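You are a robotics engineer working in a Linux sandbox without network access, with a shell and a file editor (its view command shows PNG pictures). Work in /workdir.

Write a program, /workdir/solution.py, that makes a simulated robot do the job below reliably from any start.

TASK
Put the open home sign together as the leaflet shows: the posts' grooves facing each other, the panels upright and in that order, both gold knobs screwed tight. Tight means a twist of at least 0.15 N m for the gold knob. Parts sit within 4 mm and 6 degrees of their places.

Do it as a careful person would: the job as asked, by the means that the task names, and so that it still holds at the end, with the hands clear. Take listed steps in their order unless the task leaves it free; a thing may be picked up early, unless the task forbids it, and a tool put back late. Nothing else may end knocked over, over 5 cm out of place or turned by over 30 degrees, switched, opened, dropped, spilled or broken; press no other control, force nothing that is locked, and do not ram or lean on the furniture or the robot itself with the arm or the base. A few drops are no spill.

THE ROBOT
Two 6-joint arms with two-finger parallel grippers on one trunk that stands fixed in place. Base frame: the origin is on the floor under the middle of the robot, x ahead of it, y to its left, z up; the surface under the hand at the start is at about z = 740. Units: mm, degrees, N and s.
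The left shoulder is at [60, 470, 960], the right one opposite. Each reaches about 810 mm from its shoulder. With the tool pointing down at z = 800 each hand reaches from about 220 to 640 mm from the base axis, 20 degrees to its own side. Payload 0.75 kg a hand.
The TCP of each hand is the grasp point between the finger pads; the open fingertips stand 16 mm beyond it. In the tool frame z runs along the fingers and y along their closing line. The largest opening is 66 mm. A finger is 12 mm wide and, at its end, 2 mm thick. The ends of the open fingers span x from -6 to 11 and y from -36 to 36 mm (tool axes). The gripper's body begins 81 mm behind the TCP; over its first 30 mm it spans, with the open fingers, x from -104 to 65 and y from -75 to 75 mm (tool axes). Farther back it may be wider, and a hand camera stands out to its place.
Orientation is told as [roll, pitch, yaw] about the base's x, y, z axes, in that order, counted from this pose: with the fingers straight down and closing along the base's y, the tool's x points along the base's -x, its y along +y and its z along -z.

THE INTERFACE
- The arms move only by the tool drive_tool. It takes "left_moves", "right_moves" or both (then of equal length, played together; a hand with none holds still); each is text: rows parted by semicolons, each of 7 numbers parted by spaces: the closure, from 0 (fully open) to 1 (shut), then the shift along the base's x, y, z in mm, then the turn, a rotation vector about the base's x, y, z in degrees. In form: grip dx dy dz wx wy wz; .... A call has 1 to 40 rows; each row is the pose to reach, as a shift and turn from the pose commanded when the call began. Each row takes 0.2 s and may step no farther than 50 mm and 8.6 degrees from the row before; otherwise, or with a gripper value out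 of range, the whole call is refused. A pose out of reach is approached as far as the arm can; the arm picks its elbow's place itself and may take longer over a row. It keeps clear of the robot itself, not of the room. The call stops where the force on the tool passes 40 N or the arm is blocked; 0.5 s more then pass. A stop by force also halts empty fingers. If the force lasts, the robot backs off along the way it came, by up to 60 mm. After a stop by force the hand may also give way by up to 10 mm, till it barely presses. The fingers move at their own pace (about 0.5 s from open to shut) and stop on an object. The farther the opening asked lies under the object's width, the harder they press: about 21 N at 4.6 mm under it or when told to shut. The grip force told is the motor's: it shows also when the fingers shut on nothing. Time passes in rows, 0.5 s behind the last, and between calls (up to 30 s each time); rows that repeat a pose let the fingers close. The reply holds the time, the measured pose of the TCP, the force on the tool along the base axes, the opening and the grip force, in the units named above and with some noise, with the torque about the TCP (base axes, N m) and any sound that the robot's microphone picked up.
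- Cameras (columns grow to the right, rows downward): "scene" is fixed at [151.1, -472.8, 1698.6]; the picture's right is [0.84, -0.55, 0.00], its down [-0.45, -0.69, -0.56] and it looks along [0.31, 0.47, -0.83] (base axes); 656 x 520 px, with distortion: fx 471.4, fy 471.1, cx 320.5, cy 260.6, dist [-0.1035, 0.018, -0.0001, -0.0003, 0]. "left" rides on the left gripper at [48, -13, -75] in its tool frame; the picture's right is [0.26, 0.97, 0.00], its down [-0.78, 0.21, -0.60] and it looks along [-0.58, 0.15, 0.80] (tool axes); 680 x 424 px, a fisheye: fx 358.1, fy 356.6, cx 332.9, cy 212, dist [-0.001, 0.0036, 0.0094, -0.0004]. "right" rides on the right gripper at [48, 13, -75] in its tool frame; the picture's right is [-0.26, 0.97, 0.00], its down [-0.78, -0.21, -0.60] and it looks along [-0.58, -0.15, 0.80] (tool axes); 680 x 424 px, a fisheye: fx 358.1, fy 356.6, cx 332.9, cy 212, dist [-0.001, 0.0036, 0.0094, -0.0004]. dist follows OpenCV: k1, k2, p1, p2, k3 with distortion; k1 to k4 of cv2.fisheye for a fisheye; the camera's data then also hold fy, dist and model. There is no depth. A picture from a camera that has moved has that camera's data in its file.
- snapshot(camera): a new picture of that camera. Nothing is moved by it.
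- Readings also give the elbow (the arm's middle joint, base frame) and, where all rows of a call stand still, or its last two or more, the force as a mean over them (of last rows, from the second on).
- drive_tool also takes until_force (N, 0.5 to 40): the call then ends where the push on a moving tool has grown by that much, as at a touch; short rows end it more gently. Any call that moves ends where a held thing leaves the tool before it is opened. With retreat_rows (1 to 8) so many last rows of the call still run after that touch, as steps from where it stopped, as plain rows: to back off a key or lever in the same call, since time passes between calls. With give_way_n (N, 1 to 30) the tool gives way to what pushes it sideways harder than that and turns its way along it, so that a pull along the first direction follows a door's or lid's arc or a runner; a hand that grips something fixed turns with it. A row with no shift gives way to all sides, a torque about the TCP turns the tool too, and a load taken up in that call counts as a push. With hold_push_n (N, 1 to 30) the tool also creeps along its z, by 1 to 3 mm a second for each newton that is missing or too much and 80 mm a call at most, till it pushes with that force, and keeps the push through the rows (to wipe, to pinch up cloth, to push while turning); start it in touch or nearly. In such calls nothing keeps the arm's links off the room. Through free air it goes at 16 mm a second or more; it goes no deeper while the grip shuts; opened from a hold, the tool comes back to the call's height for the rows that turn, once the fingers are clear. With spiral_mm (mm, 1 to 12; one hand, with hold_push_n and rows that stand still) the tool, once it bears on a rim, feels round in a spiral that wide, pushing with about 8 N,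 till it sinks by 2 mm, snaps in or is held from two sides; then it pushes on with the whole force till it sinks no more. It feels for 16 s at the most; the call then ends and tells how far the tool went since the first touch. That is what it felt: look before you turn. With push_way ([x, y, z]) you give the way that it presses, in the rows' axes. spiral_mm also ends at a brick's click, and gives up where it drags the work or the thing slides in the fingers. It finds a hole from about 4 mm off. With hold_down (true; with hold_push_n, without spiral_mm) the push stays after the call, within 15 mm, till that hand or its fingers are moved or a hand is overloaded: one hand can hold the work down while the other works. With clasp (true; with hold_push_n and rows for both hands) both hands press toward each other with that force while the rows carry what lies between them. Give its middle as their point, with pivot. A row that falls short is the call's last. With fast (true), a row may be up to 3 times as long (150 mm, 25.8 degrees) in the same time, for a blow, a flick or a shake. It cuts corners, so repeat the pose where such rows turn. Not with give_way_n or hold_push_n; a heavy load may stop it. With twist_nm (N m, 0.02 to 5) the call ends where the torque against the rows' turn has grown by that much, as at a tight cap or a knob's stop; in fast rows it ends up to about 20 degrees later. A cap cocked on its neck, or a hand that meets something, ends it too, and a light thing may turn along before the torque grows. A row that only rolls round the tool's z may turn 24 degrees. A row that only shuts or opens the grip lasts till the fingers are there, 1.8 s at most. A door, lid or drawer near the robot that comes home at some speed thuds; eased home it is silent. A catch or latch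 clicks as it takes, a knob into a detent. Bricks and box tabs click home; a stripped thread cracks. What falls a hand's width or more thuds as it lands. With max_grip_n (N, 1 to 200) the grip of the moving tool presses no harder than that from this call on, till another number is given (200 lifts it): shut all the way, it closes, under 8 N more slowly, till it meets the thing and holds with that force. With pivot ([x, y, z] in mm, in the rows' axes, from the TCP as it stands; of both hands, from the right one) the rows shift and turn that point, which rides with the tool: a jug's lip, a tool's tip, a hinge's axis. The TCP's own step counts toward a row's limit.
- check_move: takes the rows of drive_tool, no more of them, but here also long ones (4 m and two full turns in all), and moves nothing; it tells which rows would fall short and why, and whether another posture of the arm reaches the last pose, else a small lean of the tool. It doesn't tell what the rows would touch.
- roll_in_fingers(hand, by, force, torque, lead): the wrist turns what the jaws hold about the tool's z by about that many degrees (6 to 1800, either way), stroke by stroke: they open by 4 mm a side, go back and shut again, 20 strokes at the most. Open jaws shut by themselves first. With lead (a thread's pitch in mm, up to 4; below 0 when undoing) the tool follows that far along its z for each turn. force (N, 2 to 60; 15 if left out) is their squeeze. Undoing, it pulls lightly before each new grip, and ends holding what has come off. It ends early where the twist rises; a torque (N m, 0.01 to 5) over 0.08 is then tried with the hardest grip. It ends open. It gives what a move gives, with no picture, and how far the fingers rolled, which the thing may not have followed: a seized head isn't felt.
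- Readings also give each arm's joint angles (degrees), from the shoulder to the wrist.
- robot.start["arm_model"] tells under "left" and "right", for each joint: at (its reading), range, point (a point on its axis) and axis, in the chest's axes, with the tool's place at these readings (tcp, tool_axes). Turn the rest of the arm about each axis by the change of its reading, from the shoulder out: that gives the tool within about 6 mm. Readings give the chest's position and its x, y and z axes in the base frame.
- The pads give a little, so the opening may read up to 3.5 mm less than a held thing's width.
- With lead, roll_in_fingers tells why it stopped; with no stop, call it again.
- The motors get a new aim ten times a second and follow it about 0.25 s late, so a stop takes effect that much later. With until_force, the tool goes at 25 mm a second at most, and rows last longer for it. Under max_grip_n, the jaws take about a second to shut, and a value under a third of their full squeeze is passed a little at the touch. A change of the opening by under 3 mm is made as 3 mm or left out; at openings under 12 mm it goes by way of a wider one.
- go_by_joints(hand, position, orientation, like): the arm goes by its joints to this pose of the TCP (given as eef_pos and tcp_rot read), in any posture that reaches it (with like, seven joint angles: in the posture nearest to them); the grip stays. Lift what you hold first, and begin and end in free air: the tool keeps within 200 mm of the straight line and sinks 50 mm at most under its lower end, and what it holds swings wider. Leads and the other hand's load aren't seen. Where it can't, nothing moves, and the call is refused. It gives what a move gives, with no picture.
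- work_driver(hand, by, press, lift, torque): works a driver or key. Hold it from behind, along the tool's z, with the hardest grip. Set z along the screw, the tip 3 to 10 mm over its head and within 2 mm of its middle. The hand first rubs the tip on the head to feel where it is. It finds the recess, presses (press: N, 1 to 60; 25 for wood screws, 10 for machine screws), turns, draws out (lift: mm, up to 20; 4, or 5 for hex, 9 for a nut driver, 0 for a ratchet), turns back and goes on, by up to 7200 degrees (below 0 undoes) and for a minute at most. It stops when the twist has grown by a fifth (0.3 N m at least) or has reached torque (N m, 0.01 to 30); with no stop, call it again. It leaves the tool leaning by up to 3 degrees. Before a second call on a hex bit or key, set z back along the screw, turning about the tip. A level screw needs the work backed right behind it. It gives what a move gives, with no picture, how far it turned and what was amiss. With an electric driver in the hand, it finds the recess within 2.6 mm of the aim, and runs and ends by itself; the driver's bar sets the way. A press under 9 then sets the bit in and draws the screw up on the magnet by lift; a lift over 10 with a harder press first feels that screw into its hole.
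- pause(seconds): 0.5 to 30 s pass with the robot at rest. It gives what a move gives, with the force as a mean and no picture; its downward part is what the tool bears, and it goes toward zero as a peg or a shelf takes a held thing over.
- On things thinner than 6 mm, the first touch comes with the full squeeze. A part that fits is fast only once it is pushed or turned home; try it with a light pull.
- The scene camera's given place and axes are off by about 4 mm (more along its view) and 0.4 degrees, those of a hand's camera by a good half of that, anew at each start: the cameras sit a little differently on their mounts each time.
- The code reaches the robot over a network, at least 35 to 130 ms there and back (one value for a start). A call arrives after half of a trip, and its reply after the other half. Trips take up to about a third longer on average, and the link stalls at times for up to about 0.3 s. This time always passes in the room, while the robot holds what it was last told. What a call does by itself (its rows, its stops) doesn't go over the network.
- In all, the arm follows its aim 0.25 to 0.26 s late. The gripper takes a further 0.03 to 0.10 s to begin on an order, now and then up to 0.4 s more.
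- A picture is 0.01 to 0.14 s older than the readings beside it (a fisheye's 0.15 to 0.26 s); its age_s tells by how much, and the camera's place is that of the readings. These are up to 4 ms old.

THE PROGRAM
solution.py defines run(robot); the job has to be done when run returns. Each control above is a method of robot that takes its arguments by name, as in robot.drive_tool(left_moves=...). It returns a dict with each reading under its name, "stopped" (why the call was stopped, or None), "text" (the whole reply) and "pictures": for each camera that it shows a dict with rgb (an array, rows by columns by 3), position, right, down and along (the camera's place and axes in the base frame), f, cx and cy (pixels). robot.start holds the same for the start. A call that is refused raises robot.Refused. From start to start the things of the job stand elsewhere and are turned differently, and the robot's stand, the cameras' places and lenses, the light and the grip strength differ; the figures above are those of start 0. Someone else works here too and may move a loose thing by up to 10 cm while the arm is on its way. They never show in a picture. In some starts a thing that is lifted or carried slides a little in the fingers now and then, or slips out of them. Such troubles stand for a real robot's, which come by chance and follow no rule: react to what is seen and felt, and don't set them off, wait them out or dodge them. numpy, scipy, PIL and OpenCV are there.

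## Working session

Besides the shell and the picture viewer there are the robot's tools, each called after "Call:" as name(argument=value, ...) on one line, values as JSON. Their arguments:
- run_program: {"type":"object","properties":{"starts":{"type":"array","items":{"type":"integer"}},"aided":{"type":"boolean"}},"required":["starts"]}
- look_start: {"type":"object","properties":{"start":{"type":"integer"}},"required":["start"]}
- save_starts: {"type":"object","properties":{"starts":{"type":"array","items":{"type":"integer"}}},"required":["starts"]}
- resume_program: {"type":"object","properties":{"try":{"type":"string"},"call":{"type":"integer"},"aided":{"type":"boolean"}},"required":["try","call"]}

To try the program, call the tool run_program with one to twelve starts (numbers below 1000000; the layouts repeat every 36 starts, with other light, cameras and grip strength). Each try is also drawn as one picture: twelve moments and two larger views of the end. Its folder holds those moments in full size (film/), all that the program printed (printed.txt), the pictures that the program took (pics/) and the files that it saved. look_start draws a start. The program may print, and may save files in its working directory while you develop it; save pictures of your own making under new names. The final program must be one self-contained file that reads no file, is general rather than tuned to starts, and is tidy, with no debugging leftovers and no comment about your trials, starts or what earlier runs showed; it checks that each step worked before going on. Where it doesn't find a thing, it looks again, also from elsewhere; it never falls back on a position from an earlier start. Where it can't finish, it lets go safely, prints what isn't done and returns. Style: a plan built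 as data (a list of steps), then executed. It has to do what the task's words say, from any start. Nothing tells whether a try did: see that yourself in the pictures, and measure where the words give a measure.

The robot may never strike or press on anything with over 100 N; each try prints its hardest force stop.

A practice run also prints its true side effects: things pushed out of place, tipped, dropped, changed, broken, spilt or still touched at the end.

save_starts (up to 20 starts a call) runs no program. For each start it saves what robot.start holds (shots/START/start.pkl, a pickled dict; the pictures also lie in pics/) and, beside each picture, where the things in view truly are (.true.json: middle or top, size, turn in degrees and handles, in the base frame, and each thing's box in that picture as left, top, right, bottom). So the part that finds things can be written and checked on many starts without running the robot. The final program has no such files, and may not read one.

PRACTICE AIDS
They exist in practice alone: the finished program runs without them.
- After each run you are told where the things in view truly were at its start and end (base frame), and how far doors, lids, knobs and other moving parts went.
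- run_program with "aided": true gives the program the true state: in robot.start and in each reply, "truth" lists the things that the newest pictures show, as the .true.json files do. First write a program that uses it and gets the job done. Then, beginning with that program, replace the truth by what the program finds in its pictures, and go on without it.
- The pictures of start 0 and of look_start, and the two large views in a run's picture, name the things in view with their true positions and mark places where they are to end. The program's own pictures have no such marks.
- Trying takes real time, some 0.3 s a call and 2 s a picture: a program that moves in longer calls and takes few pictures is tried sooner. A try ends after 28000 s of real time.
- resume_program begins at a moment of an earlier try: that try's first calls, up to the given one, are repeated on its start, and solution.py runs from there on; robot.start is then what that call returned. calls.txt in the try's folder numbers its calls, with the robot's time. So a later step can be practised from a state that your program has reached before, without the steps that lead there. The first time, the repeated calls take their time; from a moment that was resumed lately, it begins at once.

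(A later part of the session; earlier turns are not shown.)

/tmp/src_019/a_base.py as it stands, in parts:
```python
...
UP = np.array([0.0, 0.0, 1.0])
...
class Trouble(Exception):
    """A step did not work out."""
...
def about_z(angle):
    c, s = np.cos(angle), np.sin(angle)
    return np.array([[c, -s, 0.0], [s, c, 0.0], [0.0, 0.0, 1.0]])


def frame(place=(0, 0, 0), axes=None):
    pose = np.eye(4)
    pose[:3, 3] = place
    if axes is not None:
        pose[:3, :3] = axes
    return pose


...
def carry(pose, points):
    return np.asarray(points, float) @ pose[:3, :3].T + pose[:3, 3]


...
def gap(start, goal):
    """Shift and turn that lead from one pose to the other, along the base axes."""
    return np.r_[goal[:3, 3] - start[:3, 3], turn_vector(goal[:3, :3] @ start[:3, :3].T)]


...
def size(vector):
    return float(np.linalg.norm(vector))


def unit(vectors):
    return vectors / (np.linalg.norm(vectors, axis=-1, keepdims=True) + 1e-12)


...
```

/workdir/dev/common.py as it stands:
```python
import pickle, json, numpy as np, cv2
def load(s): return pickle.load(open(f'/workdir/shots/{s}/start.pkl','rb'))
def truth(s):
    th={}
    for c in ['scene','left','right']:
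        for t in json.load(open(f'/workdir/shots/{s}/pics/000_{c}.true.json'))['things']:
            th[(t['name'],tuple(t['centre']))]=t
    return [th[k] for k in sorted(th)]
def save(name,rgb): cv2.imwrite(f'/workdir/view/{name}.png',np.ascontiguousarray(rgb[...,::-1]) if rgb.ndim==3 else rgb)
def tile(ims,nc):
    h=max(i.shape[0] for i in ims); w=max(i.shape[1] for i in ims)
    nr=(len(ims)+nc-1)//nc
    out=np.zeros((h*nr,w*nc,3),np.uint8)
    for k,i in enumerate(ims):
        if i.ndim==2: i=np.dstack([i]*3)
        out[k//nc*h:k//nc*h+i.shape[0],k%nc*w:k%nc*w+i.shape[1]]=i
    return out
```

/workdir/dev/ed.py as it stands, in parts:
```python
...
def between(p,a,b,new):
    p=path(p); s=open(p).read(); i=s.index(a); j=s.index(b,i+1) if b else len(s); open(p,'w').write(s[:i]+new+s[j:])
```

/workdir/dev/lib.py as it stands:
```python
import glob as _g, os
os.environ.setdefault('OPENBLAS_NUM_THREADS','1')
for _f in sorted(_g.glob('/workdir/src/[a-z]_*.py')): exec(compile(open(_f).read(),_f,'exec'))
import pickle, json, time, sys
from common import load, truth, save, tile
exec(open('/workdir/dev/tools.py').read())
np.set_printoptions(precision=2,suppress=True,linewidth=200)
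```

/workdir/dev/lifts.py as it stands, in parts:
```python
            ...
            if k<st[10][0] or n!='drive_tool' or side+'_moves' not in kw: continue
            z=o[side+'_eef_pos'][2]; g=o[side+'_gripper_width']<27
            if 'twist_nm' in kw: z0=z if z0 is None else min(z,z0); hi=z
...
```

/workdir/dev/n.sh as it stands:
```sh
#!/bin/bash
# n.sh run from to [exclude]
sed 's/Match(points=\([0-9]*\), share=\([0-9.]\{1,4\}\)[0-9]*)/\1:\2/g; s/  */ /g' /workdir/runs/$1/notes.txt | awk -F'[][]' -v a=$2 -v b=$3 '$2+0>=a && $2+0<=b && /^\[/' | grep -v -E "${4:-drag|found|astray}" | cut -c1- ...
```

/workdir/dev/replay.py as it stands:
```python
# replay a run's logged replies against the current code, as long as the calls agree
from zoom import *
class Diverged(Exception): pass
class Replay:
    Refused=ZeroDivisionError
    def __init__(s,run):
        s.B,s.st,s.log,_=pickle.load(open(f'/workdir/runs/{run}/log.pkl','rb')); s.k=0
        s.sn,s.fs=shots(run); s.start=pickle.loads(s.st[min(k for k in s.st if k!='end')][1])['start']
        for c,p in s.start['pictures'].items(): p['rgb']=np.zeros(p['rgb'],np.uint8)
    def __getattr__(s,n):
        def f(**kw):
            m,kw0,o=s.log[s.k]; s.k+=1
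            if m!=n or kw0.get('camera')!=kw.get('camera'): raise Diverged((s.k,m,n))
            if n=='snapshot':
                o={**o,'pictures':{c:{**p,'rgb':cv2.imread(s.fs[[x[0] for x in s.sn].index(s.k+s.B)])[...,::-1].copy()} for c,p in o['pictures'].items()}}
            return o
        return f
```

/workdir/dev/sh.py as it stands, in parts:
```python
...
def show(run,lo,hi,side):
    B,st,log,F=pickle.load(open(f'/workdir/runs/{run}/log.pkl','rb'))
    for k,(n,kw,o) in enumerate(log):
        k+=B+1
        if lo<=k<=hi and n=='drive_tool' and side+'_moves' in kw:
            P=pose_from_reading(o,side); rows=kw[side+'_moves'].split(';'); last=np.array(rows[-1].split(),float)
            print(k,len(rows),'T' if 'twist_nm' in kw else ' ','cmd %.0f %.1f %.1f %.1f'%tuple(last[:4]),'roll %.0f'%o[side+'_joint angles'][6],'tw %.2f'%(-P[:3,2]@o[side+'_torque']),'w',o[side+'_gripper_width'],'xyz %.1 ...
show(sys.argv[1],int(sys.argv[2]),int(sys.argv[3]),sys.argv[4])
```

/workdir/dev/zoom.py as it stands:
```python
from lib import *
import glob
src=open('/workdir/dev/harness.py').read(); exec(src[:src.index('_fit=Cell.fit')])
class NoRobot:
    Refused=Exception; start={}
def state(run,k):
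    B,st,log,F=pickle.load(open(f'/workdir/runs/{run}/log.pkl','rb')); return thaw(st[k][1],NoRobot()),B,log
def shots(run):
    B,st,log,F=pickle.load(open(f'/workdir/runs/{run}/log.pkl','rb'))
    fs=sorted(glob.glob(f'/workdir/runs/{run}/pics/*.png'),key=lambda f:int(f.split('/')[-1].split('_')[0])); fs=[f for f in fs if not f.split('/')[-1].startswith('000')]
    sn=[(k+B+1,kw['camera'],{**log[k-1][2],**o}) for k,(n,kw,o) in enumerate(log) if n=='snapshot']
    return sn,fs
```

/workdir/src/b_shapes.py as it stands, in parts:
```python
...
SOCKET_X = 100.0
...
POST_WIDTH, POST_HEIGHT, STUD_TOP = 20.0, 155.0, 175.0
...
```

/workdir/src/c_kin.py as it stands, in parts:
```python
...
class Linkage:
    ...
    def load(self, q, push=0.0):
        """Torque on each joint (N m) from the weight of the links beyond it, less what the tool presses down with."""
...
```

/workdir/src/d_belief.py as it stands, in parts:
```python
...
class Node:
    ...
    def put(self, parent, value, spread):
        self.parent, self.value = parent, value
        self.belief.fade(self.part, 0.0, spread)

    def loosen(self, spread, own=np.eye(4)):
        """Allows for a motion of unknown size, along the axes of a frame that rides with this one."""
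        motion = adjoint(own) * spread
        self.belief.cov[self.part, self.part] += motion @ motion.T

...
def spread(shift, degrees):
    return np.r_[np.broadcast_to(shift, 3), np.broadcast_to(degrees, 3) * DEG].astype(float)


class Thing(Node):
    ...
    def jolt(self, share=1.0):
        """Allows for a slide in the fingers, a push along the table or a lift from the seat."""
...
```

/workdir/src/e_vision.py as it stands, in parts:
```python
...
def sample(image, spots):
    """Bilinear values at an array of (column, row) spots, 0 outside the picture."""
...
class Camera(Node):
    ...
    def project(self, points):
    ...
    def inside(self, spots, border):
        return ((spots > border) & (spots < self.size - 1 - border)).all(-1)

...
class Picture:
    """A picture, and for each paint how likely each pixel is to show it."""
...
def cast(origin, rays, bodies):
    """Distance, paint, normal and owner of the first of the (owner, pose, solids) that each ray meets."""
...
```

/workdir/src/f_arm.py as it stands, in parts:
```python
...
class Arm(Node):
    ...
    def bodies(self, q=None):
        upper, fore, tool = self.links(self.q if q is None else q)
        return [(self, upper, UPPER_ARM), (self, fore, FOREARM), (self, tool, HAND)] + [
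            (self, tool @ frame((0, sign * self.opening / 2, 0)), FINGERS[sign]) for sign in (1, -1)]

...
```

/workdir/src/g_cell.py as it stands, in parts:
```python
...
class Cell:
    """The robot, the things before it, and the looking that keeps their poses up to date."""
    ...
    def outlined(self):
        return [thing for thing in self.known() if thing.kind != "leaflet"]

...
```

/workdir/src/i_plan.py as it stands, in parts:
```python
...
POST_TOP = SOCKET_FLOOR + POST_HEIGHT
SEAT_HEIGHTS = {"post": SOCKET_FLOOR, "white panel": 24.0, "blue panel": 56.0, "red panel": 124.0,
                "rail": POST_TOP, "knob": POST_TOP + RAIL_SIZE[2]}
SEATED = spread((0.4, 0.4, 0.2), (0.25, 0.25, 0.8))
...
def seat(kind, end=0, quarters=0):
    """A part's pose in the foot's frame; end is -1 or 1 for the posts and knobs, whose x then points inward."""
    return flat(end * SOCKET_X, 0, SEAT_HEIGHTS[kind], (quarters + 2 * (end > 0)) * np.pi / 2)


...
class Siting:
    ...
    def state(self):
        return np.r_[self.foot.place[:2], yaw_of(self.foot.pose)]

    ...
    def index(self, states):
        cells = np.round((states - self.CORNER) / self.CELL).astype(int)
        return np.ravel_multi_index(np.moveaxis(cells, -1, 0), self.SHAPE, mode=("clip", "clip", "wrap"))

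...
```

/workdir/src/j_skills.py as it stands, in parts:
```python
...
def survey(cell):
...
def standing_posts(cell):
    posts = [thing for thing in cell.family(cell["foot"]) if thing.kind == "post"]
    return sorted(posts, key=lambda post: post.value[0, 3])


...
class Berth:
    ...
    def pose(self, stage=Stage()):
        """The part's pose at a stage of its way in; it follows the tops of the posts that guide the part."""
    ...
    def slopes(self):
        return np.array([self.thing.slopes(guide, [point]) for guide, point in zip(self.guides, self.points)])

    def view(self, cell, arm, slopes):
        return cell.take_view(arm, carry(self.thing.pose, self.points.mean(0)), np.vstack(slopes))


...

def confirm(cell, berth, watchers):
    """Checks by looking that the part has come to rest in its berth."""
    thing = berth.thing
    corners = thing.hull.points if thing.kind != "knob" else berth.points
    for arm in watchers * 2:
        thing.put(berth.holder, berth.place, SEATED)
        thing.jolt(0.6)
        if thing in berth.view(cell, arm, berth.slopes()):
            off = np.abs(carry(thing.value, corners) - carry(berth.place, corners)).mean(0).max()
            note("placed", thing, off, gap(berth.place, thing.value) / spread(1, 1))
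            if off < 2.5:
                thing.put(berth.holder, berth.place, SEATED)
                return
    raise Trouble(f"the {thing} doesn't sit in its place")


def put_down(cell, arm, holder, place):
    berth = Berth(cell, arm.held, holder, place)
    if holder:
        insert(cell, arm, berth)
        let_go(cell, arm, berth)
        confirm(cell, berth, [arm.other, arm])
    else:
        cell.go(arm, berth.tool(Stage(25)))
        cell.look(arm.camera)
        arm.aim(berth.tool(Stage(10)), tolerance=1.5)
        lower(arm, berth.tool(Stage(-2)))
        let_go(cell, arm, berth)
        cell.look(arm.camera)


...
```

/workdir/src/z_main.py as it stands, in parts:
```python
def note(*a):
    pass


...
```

View /workdir/view/s.png

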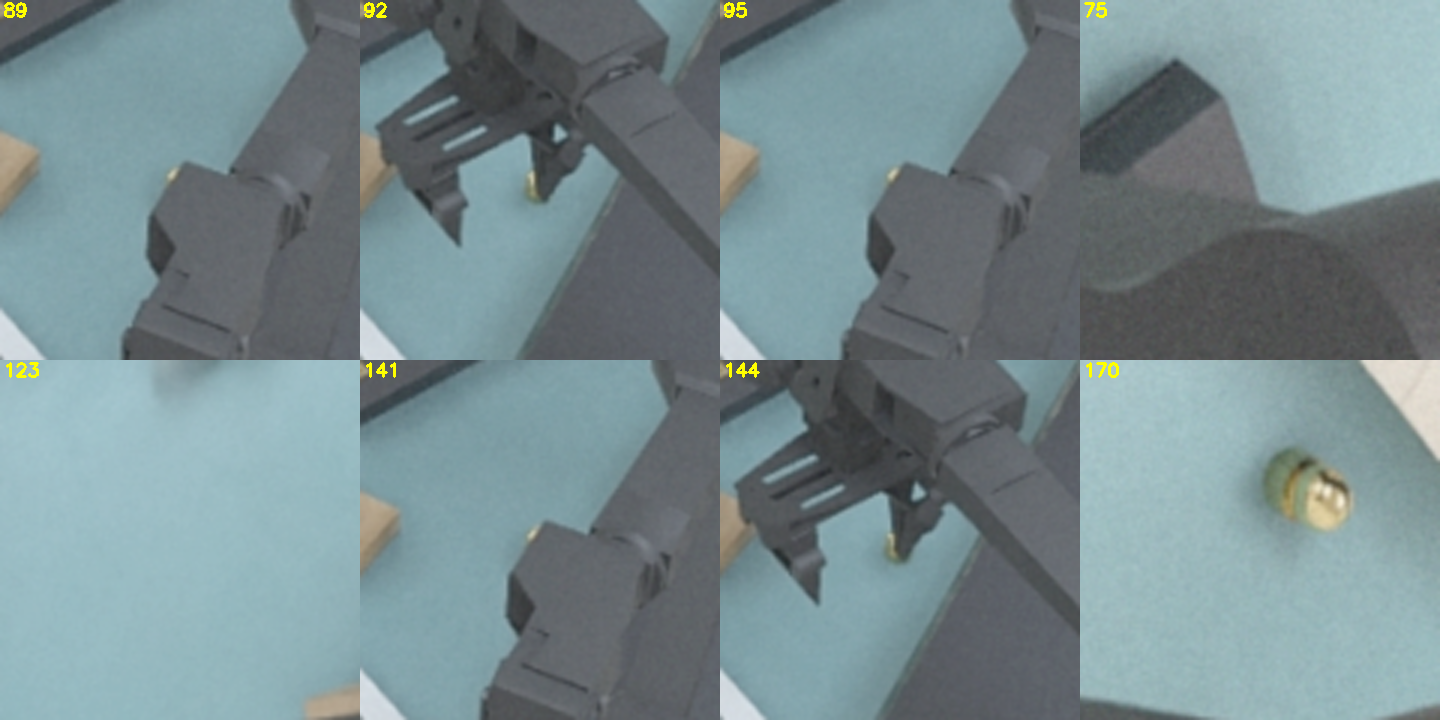

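```bash
cd /workdir/dev && grep -l "left the tool" ../runs/*/notes.txt; python - <<'E'
from lib import *
import glob
for d in sorted(glob.glob('/workdir/runs/0[12][0-9]_*')):
    try: B,st,log,F=pickle.load(open(d+'/log.pkl','rb'))
    except Exception: continue
    for k,(n,kw,o) in enumerate(log):
        if 'left the tool' in (o.get('stopped') or ''):
            side='left' if 'left_moves' in kw else 'right'
            print(d[-12:],k+B+1,o['text'][:50].replace('\n',' '),[ (j+B+1,round(log[j][2]['time_s'],1),log[j][2][side+'_eef_pos'],log[j][2][side+'_gripper_width']) for j in range(k-5,k+1) if log[j][0]=='drive_tool'], 'thud' in o['text'])
E
dev=1; cd ..; dev/n.sh 020_start6 0 2000 "drag|astray|^\[[0-9]*\] (left|right|scene) |view |cpu|stroke|aimed|sunk|placed" | grep -B2 -A4 -E "TROUBLE" | cut -c1-140 | head -40; grep -h jolted runs/023_start18/notes.txt runs/020_start6/notes.txt | grep -v -E "stand|block|foot" | sed 's/Match(points=\([0-9]*\), share=\([0-9.]\{1,4\}\)[0-9]*)/\1:\2/g; s/  */ /g' | head -20
```

```text
../runs/019_start0/notes.txt
../runs/020_start0/notes.txt
../runs/020_start6/notes.txt
../runs/020_start8/notes.txt
../runs/023_start18/notes.txt
s/019_start0 543 time_s: 1120.1 left_eef_pos: [405.4, 91.7, 933.4]  [(538, 1109.1, [413.7, 100.2, 939.9], 41.5), (539, 1111.1, [413.4, 98.9, 938.0], 41.5), (540, 1113.0, [413.4, 100.0, 936.1], 41.5), (541, 1114.8, [412.4, 100.8, 933.1], 41.5), (542, 1116.2, [412.1, 100.8, 933.2], 24.0), (543, 1120.1, [405.4, 91.7, 933.4], 0.0)] False
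s/020_start0 612 time_s: 1318.7 left_eef_pos: [172.5, 657.4, 1049.1 [(607, 1305.2, [326.2, -114.6, 930.8], 42.2), (608, 1307.2, [326.4, -114.8, 930.9], 42.2), (609, 1309.0, [326.8, -114.7, 929.3], 42.2), (610, 1310.3, [326.9, -114.5, 929.3], 24.0), (611, 1315.7, [326.4, -115.1, 930.1], 22.3), (612, 1318.7, [323.2, -111.5, 930.4], 0.0)] False
s/020_start0 656 time_s: 1415.2 left_eef_pos: [172.3, 657.1, 1050.4 [(651, 1403.9, [327.2, -114.5, 954.9], 41.5), (652, 1404.6, [327.2, -114.5, 955.0], 41.5), (653, 1407.2, [327.0, -114.9, 929.7], 41.5), (654, 1409.0, [327.9, -113.8, 928.6], 41.5), (655, 1410.3, [327.6, -113.4, 928.9], 24.0), (656, 1415.2, [334.5, -121.2, 930.5], 0.0)] False
s/020_start0 702 time_s: 1496.5 left_eef_pos: [172.3, 657.1, 1050.5 [(697, 1486.6, [326.8, -111.5, 932.2], 41.5), (698, 1488.5, [327.6, -112.5, 931.2], 41.5), (699, 1490.2, [327.5, -112.6, 930.7], 41.5), (700, 1492.0, [327.4, -112.6, 930.8], 41.5), (701, 1493.3, [327.5, -112.9, 930.7], 24.0), (702, 1496.5, [333.2, -117.2, 930.8], 0.0)] False
s/020_start6 352 time_s: 743.5 left_eef_pos: [468.7, 451.7, 825.0]  [(347, 736.1, [477.1, 470.0, 756.9], 51.0), (348, 737.4, [473.2, 470.0, 756.5], 25.1), (349, 740.0, [466.9, 470.1, 771.9], 25.1), (352, 743.5, [468.7, 451.7, 825.0], 0.0)] False
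s/020_start6 417 time_s: 875.5 left_eef_pos: [171.6, 651.3, 1048.6] [(412, 867.6, [285.3, 20.2, 760.1], 50.0), (413, 868.9, [285.2, 20.3, 760.2], 24.0), (414, 871.5, [284.8, 20.1, 781.8], 24.0), (417, 875.5, [292.5, 13.7, 907.4], 0.0)] True
s/020_start6 545 time_s: 1147.1 left_eef_pos: [426.3, 116.6, 933.6] [(540, 1136.3, [431.8, 123.0, 937.7], 42.1), (541, 1138.3, [432.2, 122.7, 934.0], 42.1), (542, 1140.1, [432.4, 122.1, 933.8], 42.1), (543, 1141.9, [431.0, 123.0, 931.2], 42.1), (544, 1143.2, [431.5, 123.5, 931.2], 23.8), (545, 1147.1, [426.3, 116.6, 933.6], 0.0)] False
s/020_start6 568 time_s: 1203.1 left_eef_pos: [426.2, 116.0, 933.6] [(563, 1193.9, [431.4, 124.5, 954.4], 41.9), (564, 1195.1, [431.3, 124.5, 954.4], 41.9), (565, 1195.8, [431.3, 124.5, 954.4], 41.9), (566, 1198.2, [431.5, 123.2, 932.0], 41.9), (567, 1199.5, [431.6, 123.4, 932.0], 23.2), (568, 1203.1, [426.2, 116.0, 933.6], 0.0)] False
s/020_start6 586 time_s: 1240.5 left_eef_pos: [426.0, 116.2, 933.9] [(581, 1230.3, [432.4, 124.1, 957.0], 41.6), (582, 1231.5, [432.4, 124.1, 957.1], 41.6), (583, 1232.2, [432.4, 124.1, 957.1], 41.6), (584, 1234.8, [431.3, 122.9, 931.1], 41.6), (585, 1236.2, [432.5, 123.8, 931.3], 23.0), (586, 1240.5, [426.0, 116.2, 933.9], 0.0)] False
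s/020_start8 627 time_s: 1362.4 left_eef_pos: [431.2, 86.5, 1050.1] [(622, 1348.7, [350.8, -91.6, 929.8], 42.1), (623, 1350.7, [350.7, -91.5, 929.8], 42.1), (624, 1352.5, [350.3, -90.8, 928.6], 42.1), (625, 1353.8, [350.4, -90.8, 928.7], 23.8), (626, 1359.6, [349.8, -91.3, 929.1], 23.8), (627, 1362.4, [347.4, -91.5, 930.9], 0.0)] False
s/020_start8 652 time_s: 1421.6 left_eef_pos: [169.0, 658.9, 1050.8 [(647, 1413.2, [352.6, -89.7, 956.7], 42.0), (648, 1414.3, [352.6, -89.7, 956.8], 42.0), (649, 1415.1, [352.6, -89.7, 956.8], 42.0), (650, 1417.8, [352.5, -90.0, 930.5], 42.0), (651, 1419.1, [353.1, -89.9, 930.6], 22.7), (652, 1421.6, [357.4, -91.6, 930.7], 0.0)] False
s/020_start8 672 time_s: 1466.8 left_eef_pos: [168.7, 658.5, 1050.4 [(667, 1457.8, [352.1, -89.9, 955.2], 42.0), (668, 1459.0, [352.1, -89.9, 955.4], 42.0), (669, 1459.7, [352.1, -89.8, 955.5], 42.0), (670, 1462.3, [351.8, -90.6, 929.9], 42.0), (671, 1463.6, [351.3, -90.2, 929.9], 22.7), (672, 1466.8, [359.8, -96.4, 930.7], 0.0)] False
s/020_start8 692 time_s: 1510.0 left_eef_pos: [168.8, 658.0, 1049.8 [(687, 1502.0, [350.1, -89.9, 955.8], 41.8), (688, 1503.2, [350.2, -89.8, 955.9], 41.8), (689, 1504.0, [350.2, -89.8, 956.0], 41.8), (690, 1506.5, [351.5, -90.4, 929.6], 41.8), (691, 1507.9, [351.4, -90.3, 929.6], 22.6), (692, 1510.0, [356.6, -91.8, 930.6], 0.0)] False
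/023_start18 444 time_s: 948.9 left_eef_pos: [491.5, 317.0, 912.4]  [(439, 940.5, [506.7, 312.8, 755.7], 52.0), (440, 941.9, [506.5, 312.2, 755.7], 25.0), (441, 944.9, [504.8, 311.3, 777.9], 25.0), (444, 948.9, [491.5, 317.0, 912.4], 0.0)] False
[332] jolted block 59:0.67 58:0.86 [-0.2 -1.4 -0. -0. -0. -0.2]
[348] gripped rail 25.10 1.83
[352] TROUBLE the left arm stopped: stopped in row 5 (left hand): the held thing left the tool; the commanded pose is now the measured one
[357] found rail 0.98 False
[357] move rail 0.36 left arm True tilt 10.00 [ 6.1 0. 14. ] [405.3 22.9 901. ]
[370] gripped rail 25.10 0.71
[404] STEP 9 screw the first knob tight
[404] move first knob 0.07 right arm True tilt 0.00 [ 0. 0. 16.5] [378. -73.1 913. ]
[413] gripped first knob 24.00 0.71
[417] TROUBLE the right arm stopped: stopped in row 8 (right hand): the held thing left the tool; the commanded pose is now the measured one
[423] found first knob 0.49 False
[423] move first knob 0.89 left arm True tilt 0.00 [ 0. 0. 16.5] [433.2 119. 913. ]
[432] gripped first knob 24.00 0.66
[435] jolted second knob 25:0.08 8:1.0 [ 7.4 2.8 0. 0. -0. 0. ]
[534] twists [ 0. 0.4 0.8 2.4 2.1 2.1 2.1 2. 1.8 2.1 -0. 0.1 0.9]
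[545] TROUBLE the left arm stopped: stopped in row 11 (left hand): the held thing left the tool; the commanded pose is now the measured one
[568] TROUBLE the left arm stopped: stopped in row 8 (left hand): the held thing left the tool; the commanded pose is now the measured one
[586] TROUBLE the left arm stopped: stopped in row 11 (left hand): the held thing left the tool; the commanded pose is now the measured one
[33] jolted second knob 63:0.79 62:0.95 [-1.2 -0. -0. -0. -0. 0. ]
[36] jolted first knob 47:0.74 43:0.95 [-1. -0.3 0. -0. -0. 0. ]
[310] jolted blue panel 99:0.74 129:0.97 [-0.2 0. 0.3 -0. 0.1 0.1]
[375] jolted red panel 92:0.82 131:1.0 [ 0.1 0. -0.2 0.1 -0.1 0.2]
[378] jolted red panel 109:0.79 109:1.0 [ 0. 2. -0.8 4. -0.4 0.3]
[487] jolted second knob 18:0.44 18:1.0 [-1.7 1.2 -0. 0. 0. -0. ]
[224] jolted blue panel 84:0.77 123:1.0 [-0.2 -0. 0.4 -0.1 -0.1 0.1]
[435] jolted second knob 25:0.08 8:1.0 [ 7.4 2.8 0. 0. -0. 0. ]
```

```bash
cd /workdir && rm -rf src_bak && cp -r src src_023 && cd dev && sed -i "s#_g.glob('/workdir/src/\[a-z\]_\*.py')#_g.glob('/workdir/'+os.environ.get('SRC','src')+'/[a-z]_*.py')#" lib.py && head -3 lib.py && cat > t30.py <<'E'
from replay import *
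import lib
def shade(cell,picture,post):
    eye,out=picture.camera.place,np.full(4,np.nan)
    for quarter in range(4):
        face=post.pose@frame(axes=about_z(quarter*np.pi/2))
        points=carry(face,[[(POST_WIDTH/2,y,z) for z in range(40,150,5)] for y in (-6.7,-1.5,0,1.5,6.7)])
        rays,distance=unit(points-eye),np.linalg.norm(points-eye,axis=2)
        spots=picture.camera.project(points)
        clear=(np.abs(cast(eye,rays.reshape(-1,3),cell.bodies())[0].reshape(distance.shape)-distance)<1)&picture.camera.inside(spots,5)
        wide=np.linalg.norm(spots[0]-spots[-1],axis=1)
        flat_=unit(rays[2]*(1,1,0))@face[:3,0]
        clear=clear.all(0)&(flat_<-0.3)
        if clear.sum()>=6:
            light=np.log(sample(picture.contrast[...,0].copy(),spots[:,clear]))
            l=np.median(light-light[[0,-1]].mean(0),1)
            ROWS.append((quarter,wide[clear].mean(),-flat_[clear].mean(),-rays[2][clear,2].mean(),l[1:4].min(),l[1:4].max(),l[0]))
ROWS=[]
for s in range(12,24):
    r=Replay('023_start%d'%s); cell=Cell(r)
    f0=lib.Cell.fit
    def fit(self,p,th):
        o=f0(self,p,th)
        if p.camera.name!='scene':
            for t in o[0]:
                if t.kind=='post': shade(self,p,t)
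        return o
    lib.Cell.fit=fit
    n=len(ROWS)
    try: survey(cell)
    except (Diverged,Trouble) as e: print(e)
    lib.Cell.fit=f0
    print(s,np.bincount([r[0] for r in ROWS[n:]],minlength=4),flush=True)
pickle.dump(ROWS,open('groove.pkl','wb'))
R=np.array(ROWS)
for q in (0,'o'):
    S=R[R[:,0]==0] if q==0 else R[R[:,0]>0]
    for lo,hi in ((0,7),(7,10),(10,15),(15,99)):
        for a,b in ((.3,.6),(.6,.85),(.85,1.1)):
            T=S[(S[:,1]>=lo)&(S[:,1]<hi)&(S[:,2]>=a)&(S[:,2]<b)]
            if len(T): print(q,(lo,hi),(a,b),len(T),'min',np.percentile(T[:,4],[0,10,50,90,100]).round(3))
E
SRC=src_023 python t30.py
```

```text
import glob as _g, os
os.environ.setdefault('OPENBLAS_NUM_THREADS','1')
for _f in sorted(_g.glob('/workdir/'+os.environ.get('SRC','src')+'/[a-z]_*.py')): exec(compile(open(_f).read(),_f,'exec'))
12 [ 4  5 10  6]
13 [ 6  0  2 10]
14 [6 1 4 8]
15 [3 4 7 1]
16 [5 2 3 0]
17 [7 1 3 5]
18 [5 0 3 7]
19 [4 1 4 4]
20 [5 2 3 2]
21 [2 5 8 3]
not to be found: [second knob]
22 [10  1  8 10]
23 [3 2 2 2]
0 (0, 7) (0.85, 1.1) 3 min [-0. -0. -0. -0. -0.]
0 (7, 10) (0.3, 0.6) 2 min [-0.4 -0.4 -0.3 -0.3 -0.3]
0 (7, 10) (0.6, 0.85) 5 min [-0.5 -0.5 -0.5 -0.4 -0.4]
0 (7, 10) (0.85, 1.1) 7 min [-0.7 -0.7 -0.7 -0.6 -0.5]
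0 (10, 15) (0.3, 0.6) 1 min [-0.6 -0.6 -0.6 -0.6 -0.6]
0 (10, 15) (0.6, 0.85) 6 min [-0.9 -0.8 -0.6 -0.5 -0.5]
0 (10, 15) (0.85, 1.1) 11 min [-1.  -0.9 -0.8 -0.7 -0.6]
0 (15, 99) (0.3, 0.6) 2 min [-0.6 -0.6 -0.5 -0.4 -0.4]
0 (15, 99) (0.6, 0.85) 4 min [-1.2 -1.  -0.5 -0.4 -0.4]
0 (15, 99) (0.85, 1.1) 19 min [-1.2 -1.1 -0.8 -0.4 -0.3]
o (0, 7) (0.3, 0.6) 18 min [-0. -0.  0.  0.  0.]
o (0, 7) (0.6, 0.85) 1 min [-0. -0. -0. -0. -0.]
o (7, 10) (0.3, 0.6) 9 min [-0. -0. -0.  0.  0.]
o (7, 10) (0.6, 0.85) 11 min [-0. -0. -0.  0.  0.]
o (7, 10) (0.85, 1.1) 2 min [-0. -0. -0. -0. -0.]
o (10, 15) (0.3, 0.6) 10 min [-0. -0. -0.  0.  0.]
o (10, 15) (0.6, 0.85) 15 min [-0. -0. -0.  0.  0.]
o (10, 15) (0.85, 1.1) 21 min [-0. -0. -0.  0.  0.]
o (15, 99) (0.3, 0.6) 9 min [-0. -0. -0.  0.  0.]
o (15, 99) (0.6, 0.85) 17 min [-0. -0. -0.  0.  0.]
o (15, 99) (0.85, 1.1) 26 min [-0. -0. -0.  0.  0.]
```

```bash
cd /workdir && sed -n 140,245p src/i_plan.py; cat dev/ed.py dev/build.py
```

```text
        cost = self.take + np.vstack([self.put + (0 if direct else np.inf), self.via])
        arms, best = list(cell.arms.values()), None
        rooms = {(arm, final): room_at(cell, arm, thing, cell["foot"] if final or thing.kind == "post" else None)
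                 for arm in arms for final in (False, True)}
        for g, a, k in zip(*np.unravel_index(np.argsort(cost, axis=None)[:400], cost.shape)):
            if cost[g, a, k] < (best.cost if best else np.inf):
                grasp, final = GRASPS[thing.kind][0][k], g < len(self.goals)
                total = cost[g, a, k] + crowding(rooms[arms[a], final], poses[g] @ grasp)
                if total < (best.cost if best else np.inf):
                    best = Move(total, arms[a], grasp, poses[g], final)
        if best is None:
            raise Trouble(f"no grasp brings the {thing} to its place")
        return best


def loose(cell, kind):
    return [thing for thing in cell.things.values() if thing.kind == kind and not thing.seated]


def free_ends(cell, kind):
    taken = [np.sign(thing.value[0, 3]) for thing in cell.family(cell["foot"]) if thing.kind == kind and thing.seated]
    return [end for end in (-1, 1) if end not in taken]


def knob_errands(cell, course=()):
    """An errand for each loose knob, with the studs shared out so that it costs least."""
    knobs = loose(cell, "knob")
    choices = [[Errand(cell, knob, [seat("knob", end)], course) for knob, end in zip(knobs, ends)]
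               for ends in itertools.permutations(free_ends(cell, "knob"))]
    return min(choices, key=lambda errands: sum(min(errand.cost, 50) for errand in errands))


def rail_errand(cell):
    return Errand(cell, cell["rail"], [seat("rail", 0, quarters) for quarters in (0, 2)])


def post_orders(cell, take_costs, ends, feet, spare):
    """For each post and free socket to begin with: the cost of standing all the posts, that post and that end."""
    put = {end: [puts(cell, "post", feet @ seat("post", end, quarters), spare) for quarters in range(4)] for end in ends}

    def cost(post, end, free):
        take = take_costs[post]
        relays = [least(take + stop) + least(stop + put[end][0]) for other in free for stop in put[other]]
        return np.minimum(least(take + put[end][0]), np.min(relays, 0) + RELAY_COST["post"])

    return [(cost(post, end, ends) + sum(cost(other, -end, [-end]) for other in take_costs if other is not post), post, end)
            for post in take_costs for end in ends]


def panel_work(cell, take_costs, feet, spare):
    """The cost of sliding in all the panels, for either way that they may face."""
    return np.array([sum(least(take_costs[name] + puts(cell, name, feet @ seat(name, 0, quarters), spare)) for name in PANELS)
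                     for quarters in (0, 2)])


# ---------------------------------------------------------------- where to build, and how to get the foot there

def skyline(cell, ignore, more=()):
    """For each cell of the grid, the z of the top of what stands there; 0 for the bare table."""
    tops = np.zeros(GRID_POINTS.shape[:2], np.float32)
    shapes = [carry(thing.pose, thing.hull.points) for thing in cell.known()
              if thing not in ignore and not isinstance(thing.parent, Arm)]
    for points in sorted([*shapes, *more], key=lambda points: points[:, 2].max()):
        corners = np.round((points[:, 1::-1] - GRID_ORIGIN[::-1]) / GRID).astype(np.int32)
        cv2.fillConvexPoly(tops, cv2.convexHull(corners), points[:, 2].max())
    return tops


def floor_space(cell, ignore):
    """For each cell of the grid, the distance to the nearest thing on the table."""
    return (ndimage.distance_transform_edt(skyline(cell, ignore) == 0) * GRID).astype(np.float32)


def cramped(cell, thing, poses, station):
    """For a knob or the rail at these poses, by grasp: infinite where a sign at the station leaves the hand no room."""
    if thing.kind not in ("knob", "rail"):
        return np.zeros((len(poses), 1, 1))
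    sign = [carry(station, solid.points) for solid in (SIGN, HULLS["foot"])]
    tops = ndimage.grey_dilation(skyline(cell, [thing], sign), 5)
    hand = hand_skin(HANDLING[thing.kind].opening)
    hand = np.vstack([hand, hand - 45 * UP])
    hand = hand[np.unique(np.round(hand / 16), axis=0, return_index=True)[1]]
    hands = np.array([carry(grasp, hand) for grasp in GRASPS[thing.kind][0]])
    blocked = [(at_places(tops, points[..., :2]) > points[..., 2] - 6).any(1) for points in (carry(pose, hands) for pose in poses)]
    return np.where(np.reshape(blocked, (len(poses), 1, len(hands))), np.inf, 0.0)


def at_places(field, places):
    return sample(field, (places[..., ::-1] - GRID_ORIGIN[::-1]) / GRID)


def poses_of(states):
    """Poses on the table from rows of x, y and yaw."""
    poses = np.tile(np.eye(4), states.shape[:-1] + (1, 1))
    poses[..., :2, 3], poses[..., 2, 3] = states[..., :2], TABLE_Z
    poses[..., 0, 0] = poses[..., 1, 1] = np.cos(states[..., 2])
    poses[..., 1, 0], poses[..., 0, 1] = np.sin(states[..., 2]), -np.sin(states[..., 2])
    return poses


def spread_out(states, points):
    """Where the points of a flat shape lie for each state."""
    places = states[..., None, 0] + 1j * states[..., None, 1] + np.exp(1j * states[..., None, 2]) * (points @ (1, 1j))
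    return np.stack([places.real, places.imag], -1)


def path(p): return '/workdir/'+(p if '/' in p else 'src/'+p+'.py')
def sub(p,a,b):
    p=path(p); s=open(p).read(); assert s.count(a)==1,(p,a,s.count(a)); open(p,'w').write(s.replace(a,b))
def between(p,a,b,new):
    p=path(p); s=open(p).read(); i=s.index(a); j=s.index(b,i+1) if b else len(s); open(p,'w').write(s[:i]+new+s[j:])
import sys,glob,pickle,zlib,base64,argparse
p=argparse.ArgumentParser(); p.add_argument('--resume',nargs=2); p.add_argument('--last',type=int); p.add_argument('--extra'); p.add_argument('--final',action='store_true'); a=p.parse_args()
s=''.join(open(f).read().rstrip('\n')+'\n\n\n' for f in sorted(glob.glob('/workdir/src/[a-z]_*.py'))).rstrip('\n')+'\n'
if not a.final:
    r=None
    if a.resume:
        st=pickle.load(open(f'/workdir/runs/{a.resume[0]}/log.pkl','rb'))[1]; k=int(a.resume[1])
        r=(st[k][0],k,base64.b64encode(zlib.compress(st[k][1])).decode()); print('resume at call',r[0])
    s+=open('/workdir/dev/tools.py').read()+open('/workdir/dev/harness.py').read()+f'RESUME={r!r}\nLAST={a.last}\n'
    if a.extra: s+=open(a.extra).read()
open('/workdir/solution.py','w').write(s)
```

```bash
cd /workdir && sed -n 245,272p src/i_plan.py; sed -n 140,298p src/e_vision.py
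```

```text
def rests(cell, thing, course=()):
    """Where the thing may wait for a new grasp: a post in a socket, others on the table, off the foot's course."""
    foot = cell["foot"]
    if thing.kind in ("post", *PANELS):
        taken = [np.sign(other.value[0, 3]) for other in cell.family(foot)[1:] if other is not thing]
        return np.reshape([foot.pose @ seat("post", end, quarters) for end in (-1, 1) for quarters in range(4)
                           if end not in taken and thing.kind == "post"], (-1, 4, 4))
    turns = np.arange(8) * np.pi / 4 if thing.kind == "rail" else [0.0]
    states = np.array(list(itertools.product(range(250, 620, 30), range(-420, 421, 30), turns)))
    rim = spread_out(states, border(*np.ptp(thing.hull.points, axis=0)[:2], 12.0))
    free = (at_places(floor_space(cell, [thing]), rim).min(1) > 32) & (on_table(cell, rim).min(1) > 25)
    for state in course:
        free &= foot.hull.distance(carry(inverse(poses_of(state)), raised(poses_of(states), 5)[:, :3, 3])) > 60
    return poses_of(states[free])


Tow = namedtuple("Tow", "arm end states")


class Siting:
    """Finds a place for the foot from which the arms can do everything, and the tows that lead there.

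    The foot is towed by shut fingertips in a socket. It follows like a trailer.
    """

    CELL = np.array([16.0, 16.0, 7.5 * DEG])
    CORNER = np.array([240.0, -320.0, 0.0])
            setattr(self, name, getattr(self, name)[keep])

    def edge_points(self, owner, number, solid, pose, eye, focal):
        eye = carry(inverse(pose), eye)
        start, end, first, second = solid.edges.transpose(1, 0, 2)
        ray = unit((start + end) / 2 - eye)
        facing = np.array([(first * ray).sum(1), (second * ray).sum(1)]) < 0
        sharp = (first * second).sum(1) < 0.5
        shown = (facing[0] != facing[1]) | (sharp & facing[0])
        seen_length = np.linalg.norm(unit(end - eye) - unit(start - eye), axis=1) * focal * shown
        ends = np.cumsum(seen_length)
        spacing = self.SPACING if ends[-1] > 200 else self.SPACING / 2
        marks = np.arange(spacing / 2, ends[-1], spacing)
        k = np.searchsorted(ends, marks)
        share = 1 - (ends[k] - marks) / seen_length[k]
        long_edge = seen_length[k] > 15
        clear = ~long_edge | (np.minimum(share, 1 - share) * seen_length[k] > 2.5)
        k, share, long_edge = k[clear], share[clear], long_edge[clear]
        outward = np.where((facing[0] & facing[1])[:, None], first - second, first + second)
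        side = (np.arctan2(outward[k, 1], outward[k, 0]) // (np.pi / 2)).astype(int) + 990
        return (np.full(len(k), owner), np.full(len(k), solid.paint), start[k] + share[:, None] * (end - start)[k],
                unit(end - start)[k], outward[k], (owner * 10 + number) * 1000 + np.where(long_edge, k, side))

    def poses(self):
        return np.array([thing.pose for thing in self.things])[self.owner]

    def directions(self, local):
        return np.einsum("nij,nj->ni", self.poses()[:, :3, :3], local)

    def points(self):
        return self.directions(self.local) + self.poses()[:, :3, 3]

    def linearise(self):
        """Spots, outward normals, pixels per mm, and the spots' motion with each estimated quantity."""
        points = self.points()
        spots, slopes = self.camera.spots(points)
        along = unit(np.einsum("nij,nj->ni", slopes, self.directions(self.along)))
        normals = along[:, ::-1] * (1, -1)
        normals *= np.sign(np.einsum("ni,nij,nj->n", normals, slopes, self.aside))[:, None]
        lever = np.concatenate([slopes, np.cross(points[:, None], slopes)], 2)
        camera = self.camera.twists()
        motion = np.zeros((len(points), 2, camera.shape[1]))
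        for k, thing in enumerate(self.things):
            motion[self.owner == k] = lever[self.owner == k] @ (thing.twists() - camera)
        return spots, normals, np.linalg.norm(slopes, axis=2).mean(1), motion

    def weights(self, scale):
        """Inverse variance of each point's offset; the points of one edge share a part of their error."""
        _, group, members = np.unique(self.group, return_inverse=True, return_counts=True)
        shared = (0.25 ** 2 + (0.15 * scale) ** 2) * np.where(self.crease | (self.own == BRASS), 3, 1)
        return 1 / (0.4 ** 2 + members[group] / 2 * shared)

    def information(self, root):
        """What a picture of the outline would tell, in units of root."""
        _, normals, scale, motion = self.linearise()
        rows = np.einsum("ni,nij->nj", normals, motion) @ root
        return rows.T @ (rows * (self.weights(scale) * np.where(self.crease, 0.2, 0.7))[:, None])

    def search(self, picture, root, random):
        """The guess, in units of root, that lays the outline best on the borders of its paints."""
        spots, normals, _, motion = self.linearise()
        border = np.flatnonzero(~self.crease & (self.own != STEEL))
        border = border[::len(border) // 350 + 1]
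        if len(border) < 8:
            return np.zeros(root.shape[1])
        spots, normals, paints = spots[border], normals[border], self.own[border]
        motion = (motion[border] @ root).reshape(-1, root.shape[1])
        extent, basis = np.linalg.eigh(motion.T @ motion / len(border))
        count = int(np.clip((extent > 0.25).sum(), 1, 10))
        basis = basis[:, -count:]
        ways = (motion @ basis).T
        mean, cov = np.zeros(count), np.eye(count) * 1.5
        for _ in range(8):
            width = np.sqrt(np.trace(ways.T[::7] @ cov @ ways[:, ::7]) / len(ways.T[::7]))
            if width < 0.7:
                break
            blur = 6 if width > 14 else 3 if width > 4 else 1.5
            guesses = np.vstack([mean, random.multivariate_normal(mean, cov, 1500 if width > 8 else 400)])
            there = spots + (guesses @ ways).reshape(len(guesses), -1, 2)
            score = -0.15 * np.square(guesses).sum(1)
            for paint in np.unique(paints):
                mine, chance = paints == paint, picture.chance(paint, blur)
                step = normals[mine] * blur
                inner, outer = there[:, mine] - step, there[:, mine] + step
                score += ((sample(chance, inner) - sample(chance, outer)) * self.camera.inside(outer, 0)).sum(1)
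            best = guesses[np.argsort(-score)[:25]]
            mean, cov = best[:8].mean(0), np.cov(best.T).reshape(count, count) * 0.8 + cov * 0.08
        return basis @ mean

    def measure(self, picture, spots, normals, width):
        """Offset along the normals of the edge that suits each point best, and how clear it is."""
        reach = np.ceil(min(2.5 * width.max(), 14) + 3)
        steps = np.arange(-reach, reach + 0.1, 0.5)
        lines = spots[:, None] + steps[None, :, None] * normals[:, None]
        along = normals[:, None, ::-1] * (1, -1)
        profile = sum(sample(picture.contrast, lines + along * k) for k in (-1.3, 0, 1.3)) / 3
        strength = np.zeros(lines.shape[:2])
        strength[:, 1:-1] = np.linalg.norm(profile[:, 2:] - profile[:, :-2], axis=2)
        suits = np.ones(lines.shape[:2])
        for paint in np.unique(self.own):
            mine = self.own == paint
            chance = sample(picture.chance(paint), lines[mine])
            inner, outer = np.roll(chance, 3, 1), np.roll(chance, -4, 1)
            if paint == STEEL:
                rising = np.gradient(profile[mine, :, 0], axis=1) > 0
                suits[mine] = np.where(rising, 1.0, 0.01)
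            else:
                suits[mine] = (0.03 + inner) * (0.08 + np.where(self.crease[mine, None], outer, 1 - outer))
        peak = (strength >= np.roll(strength, 1, 1)) & (strength > np.roll(strength, -1, 1)) & (strength > 2.2)
        peak &= self.camera.inside(lines, 1.5) & (np.abs(steps) < reach - 2)
        clarity = np.minimum(strength / 9, 1) * np.minimum(suits * 2, 1) * peak
        score = clarity * strength ** 0.3 * np.exp(-0.5 * (steps / width[:, None]) ** 2)
        k = np.clip(score.argmax(1), 1, len(steps) - 2)
        rows = np.arange(len(k))
        before, here, after = strength[rows, k - 1], strength[rows, k], strength[rows, k + 1]
        fine = np.clip(0.5 * (before - after) / (before - 2 * here + after - 1e-6), -0.5, 0.5)
        return steps[k] + 0.5 * fine, clarity[rows, k]


Match = namedtuple("Match", "points share")


def match(belief, picture, things, bodies, random):
    """Fits the belief to a picture. Gives the new covariance and how well each thing's outline agrees."""
    start, root = belief.values(), belief.root()
    outline = Outline(picture.camera, things, bodies())
    if len(outline.own) < 6:
        return belief.cov, {thing: Match(0, 0.0) for thing in things}
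    guess = outline.search(picture, root, random)
    information = np.eye(len(guess))
    for round_, limit in enumerate([4.0, 3.0, 2.2, 1.6, 1.2, 1.0, 1.0]):
        belief.restore(start, root @ guess)
        if round_ in (0, 2, 5):
            outline = Outline(picture.camera, things, bodies())
            if len(outline.own) < 6:
                return belief.cov, {thing: Match(0, 0.0) for thing in things}
        spots, normals, scale, motion = outline.linearise()
        rows = np.einsum("ni,nij->nj", normals, motion) @ root
        width = np.minimum(np.sqrt(np.square(rows).sum(1) + 1 + (0.3 * scale) ** 2), limit * (1 + 0.2 * scale))
        offset, clarity = outline.measure(picture, spots, normals, width)
        weight = clarity * outline.weights(scale)
        step = np.zeros(len(guess))
        for _ in range(4):
            miss = (offset - rows @ step) / width
            trust = weight / (1 + (miss / 0.9) ** 2) ** 2
            information = np.eye(len(guess)) + rows.T @ (rows * trust[:, None])
            step = np.linalg.solve(information, rows.T @ (trust * offset) - guess)
        guess = guess + step
    belief.restore(start, root @ guess)
    outline.miss, outline.clarity = offset - rows @ step, clarity
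    picture.outline = outline
    agrees = (np.abs(outline.miss) < 1.0 + 0.35 * scale) & (clarity > 0.25)
    result = {}
    for k, thing in enumerate(things):
        mine = (outline.owner == k) & ~outline.crease
        result[thing] = Match(int(mine.sum()), float(agrees[mine].mean()) if mine.any() else 0.0)
    return root @ np.linalg.solve(information, root.T), result
```

```bash
cd /workdir/dev && python - <<'E'
from ed import *
between('j_skills','def confirm(cell, berth, watchers):','def put_down','''def splay(posts):
    """By how much the tops of two posts stand farther apart than their sockets."""
    return size(np.subtract(*(carry(post.value, UP * POST_HEIGHT) for post in posts))) - 2 * SOCKET_X if posts else 0.0


def confirm(cell, berth, watchers):
    """Checks by looking that the part has come to rest in its berth. A panel beside its groove splays the posts."""
    thing, posts = berth.thing, berth.guides * berth.in_grooves
    corners = thing.hull.points if thing.kind != "knob" else berth.points
    places = {thing: berth.place, **{post: seat("post", np.sign(post.value[0, 3])) for post in posts}}
    for arm in watchers * 2:
        thing.jolt(0.6)
        for post in posts:
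            post.loosen(spread(0.2, (0, 1.5, 0)))
        tops = [post.slopes(berth.holder, [UP * POST_HEIGHT]) / 2 for post in posts]
        seen = berth.view(cell, arm, [*berth.slopes(), *tops])
        off = np.abs(carry(thing.value, corners) - carry(berth.place, corners)).mean(0).max()
        sits = thing in seen and off < 2.5 and splay(posts) < 5.0
        note("placed", thing, thing in seen, off, gap(berth.place, thing.value) / spread(1, 1), "splay", splay(posts))
        for part, place in places.items():
            part.put(berth.holder, place, SEATED)
        if sits:
            return
    raise Trouble(f"the {thing} doesn't sit in its place")


''')
E
cat > t31.py <<'E'
from replay import *
import lib
# feed the logged pictures taken after each panel's release to the new check
for s in map(int,sys.argv[1:]):
    run='023_start%d'%s; B,st,log,F=pickle.load(open(f'/workdir/runs/{run}/log.pkl','rb')); sn,fs=shots(run); out=[]
    for k,name in ((7,'white panel'),(8,'blue panel'),(9,'red panel')):
        cell,_,_=state(run,k); n=st[k][0]; j=[x[0] for x in sn].index(n); cam=cell.arms[sn[j][1]].camera
        posts=standing_posts(cell); cell[name].jolt(.6)
        for p in posts: p.put(cell['foot'],seat('post',np.sign(p.value[0,3])),SEATED); p.loosen(spread(0.2,(0,1.5,0)))
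        seen,_=cell.fit(Picture(cam,cv2.imread(fs[j])[...,::-1].copy()),cell.outlined())
        tr=[t['centre'] for t in log[n-1][2]['truth'] if 'grooved' in t['name']]
        out.append('%.1f (true mid %.1f) %d'%(splay(posts),size(np.subtract(*tr))-200 if len(tr)==2 else np.nan,sum(p in seen for p in posts)))
    print(s,out,flush=True)
E
python t31.py 21 12 13 14 15 16 17 18 19 20 22 23
```

```text
21 ['0.6 (true mid -0.3) 2', '6.8 (true mid 7.7) 2', '13.0 (true mid 7.0) 2']
12 ['0.7 (true mid -0.7) 1', '1.9 (true mid 0.2) 1', '1.5 (true mid 1.2) 2']
13 ['-0.1 (true mid -0.6) 2', '0.3 (true mid -0.8) 2', '1.2 (true mid -0.6) 1']
14 ['0.8 (true mid -0.4) 2', '0.2 (true mid -0.4) 2', '-0.4 (true mid 0.6) 2']
15 ['0.6 (true mid 0.4) 2', '0.7 (true mid 0.4) 2', '1.1 (true mid 0.4) 2']
16 ['1.4 (true mid -0.1) 2', '0.3 (true mid -0.2) 2', '1.4 (true mid -0.2) 2']
17 ['-0.2 (true mid 0.3) 2', '0.0 (true mid -0.7) 0', '0.5 (true mid 0.3) 2']
18 ['1.0 (true mid -0.6) 2', '-0.4 (true mid -0.4) 2', '0.6 (true mid 0.6) 1']
19 ['1.3 (true mid 1.1) 2', '-0.9 (true mid 1.1) 1', '1.6 (true mid 1.1) 1']
20 ['1.0 (true mid -0.1) 1', '0.2 (true mid -0.3) 2', '0.5 (true mid -0.1) 2']
22 ['0.2 (true mid 0.2) 2', '1.0 (true mid 0.2) 2', '-0.9 (true mid 0.2) 2']
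23 ['0.7 (true mid 0.3) 2', '0.5 (true mid 0.2) 2', '-0.0 (true mid 0.3) 2']
```

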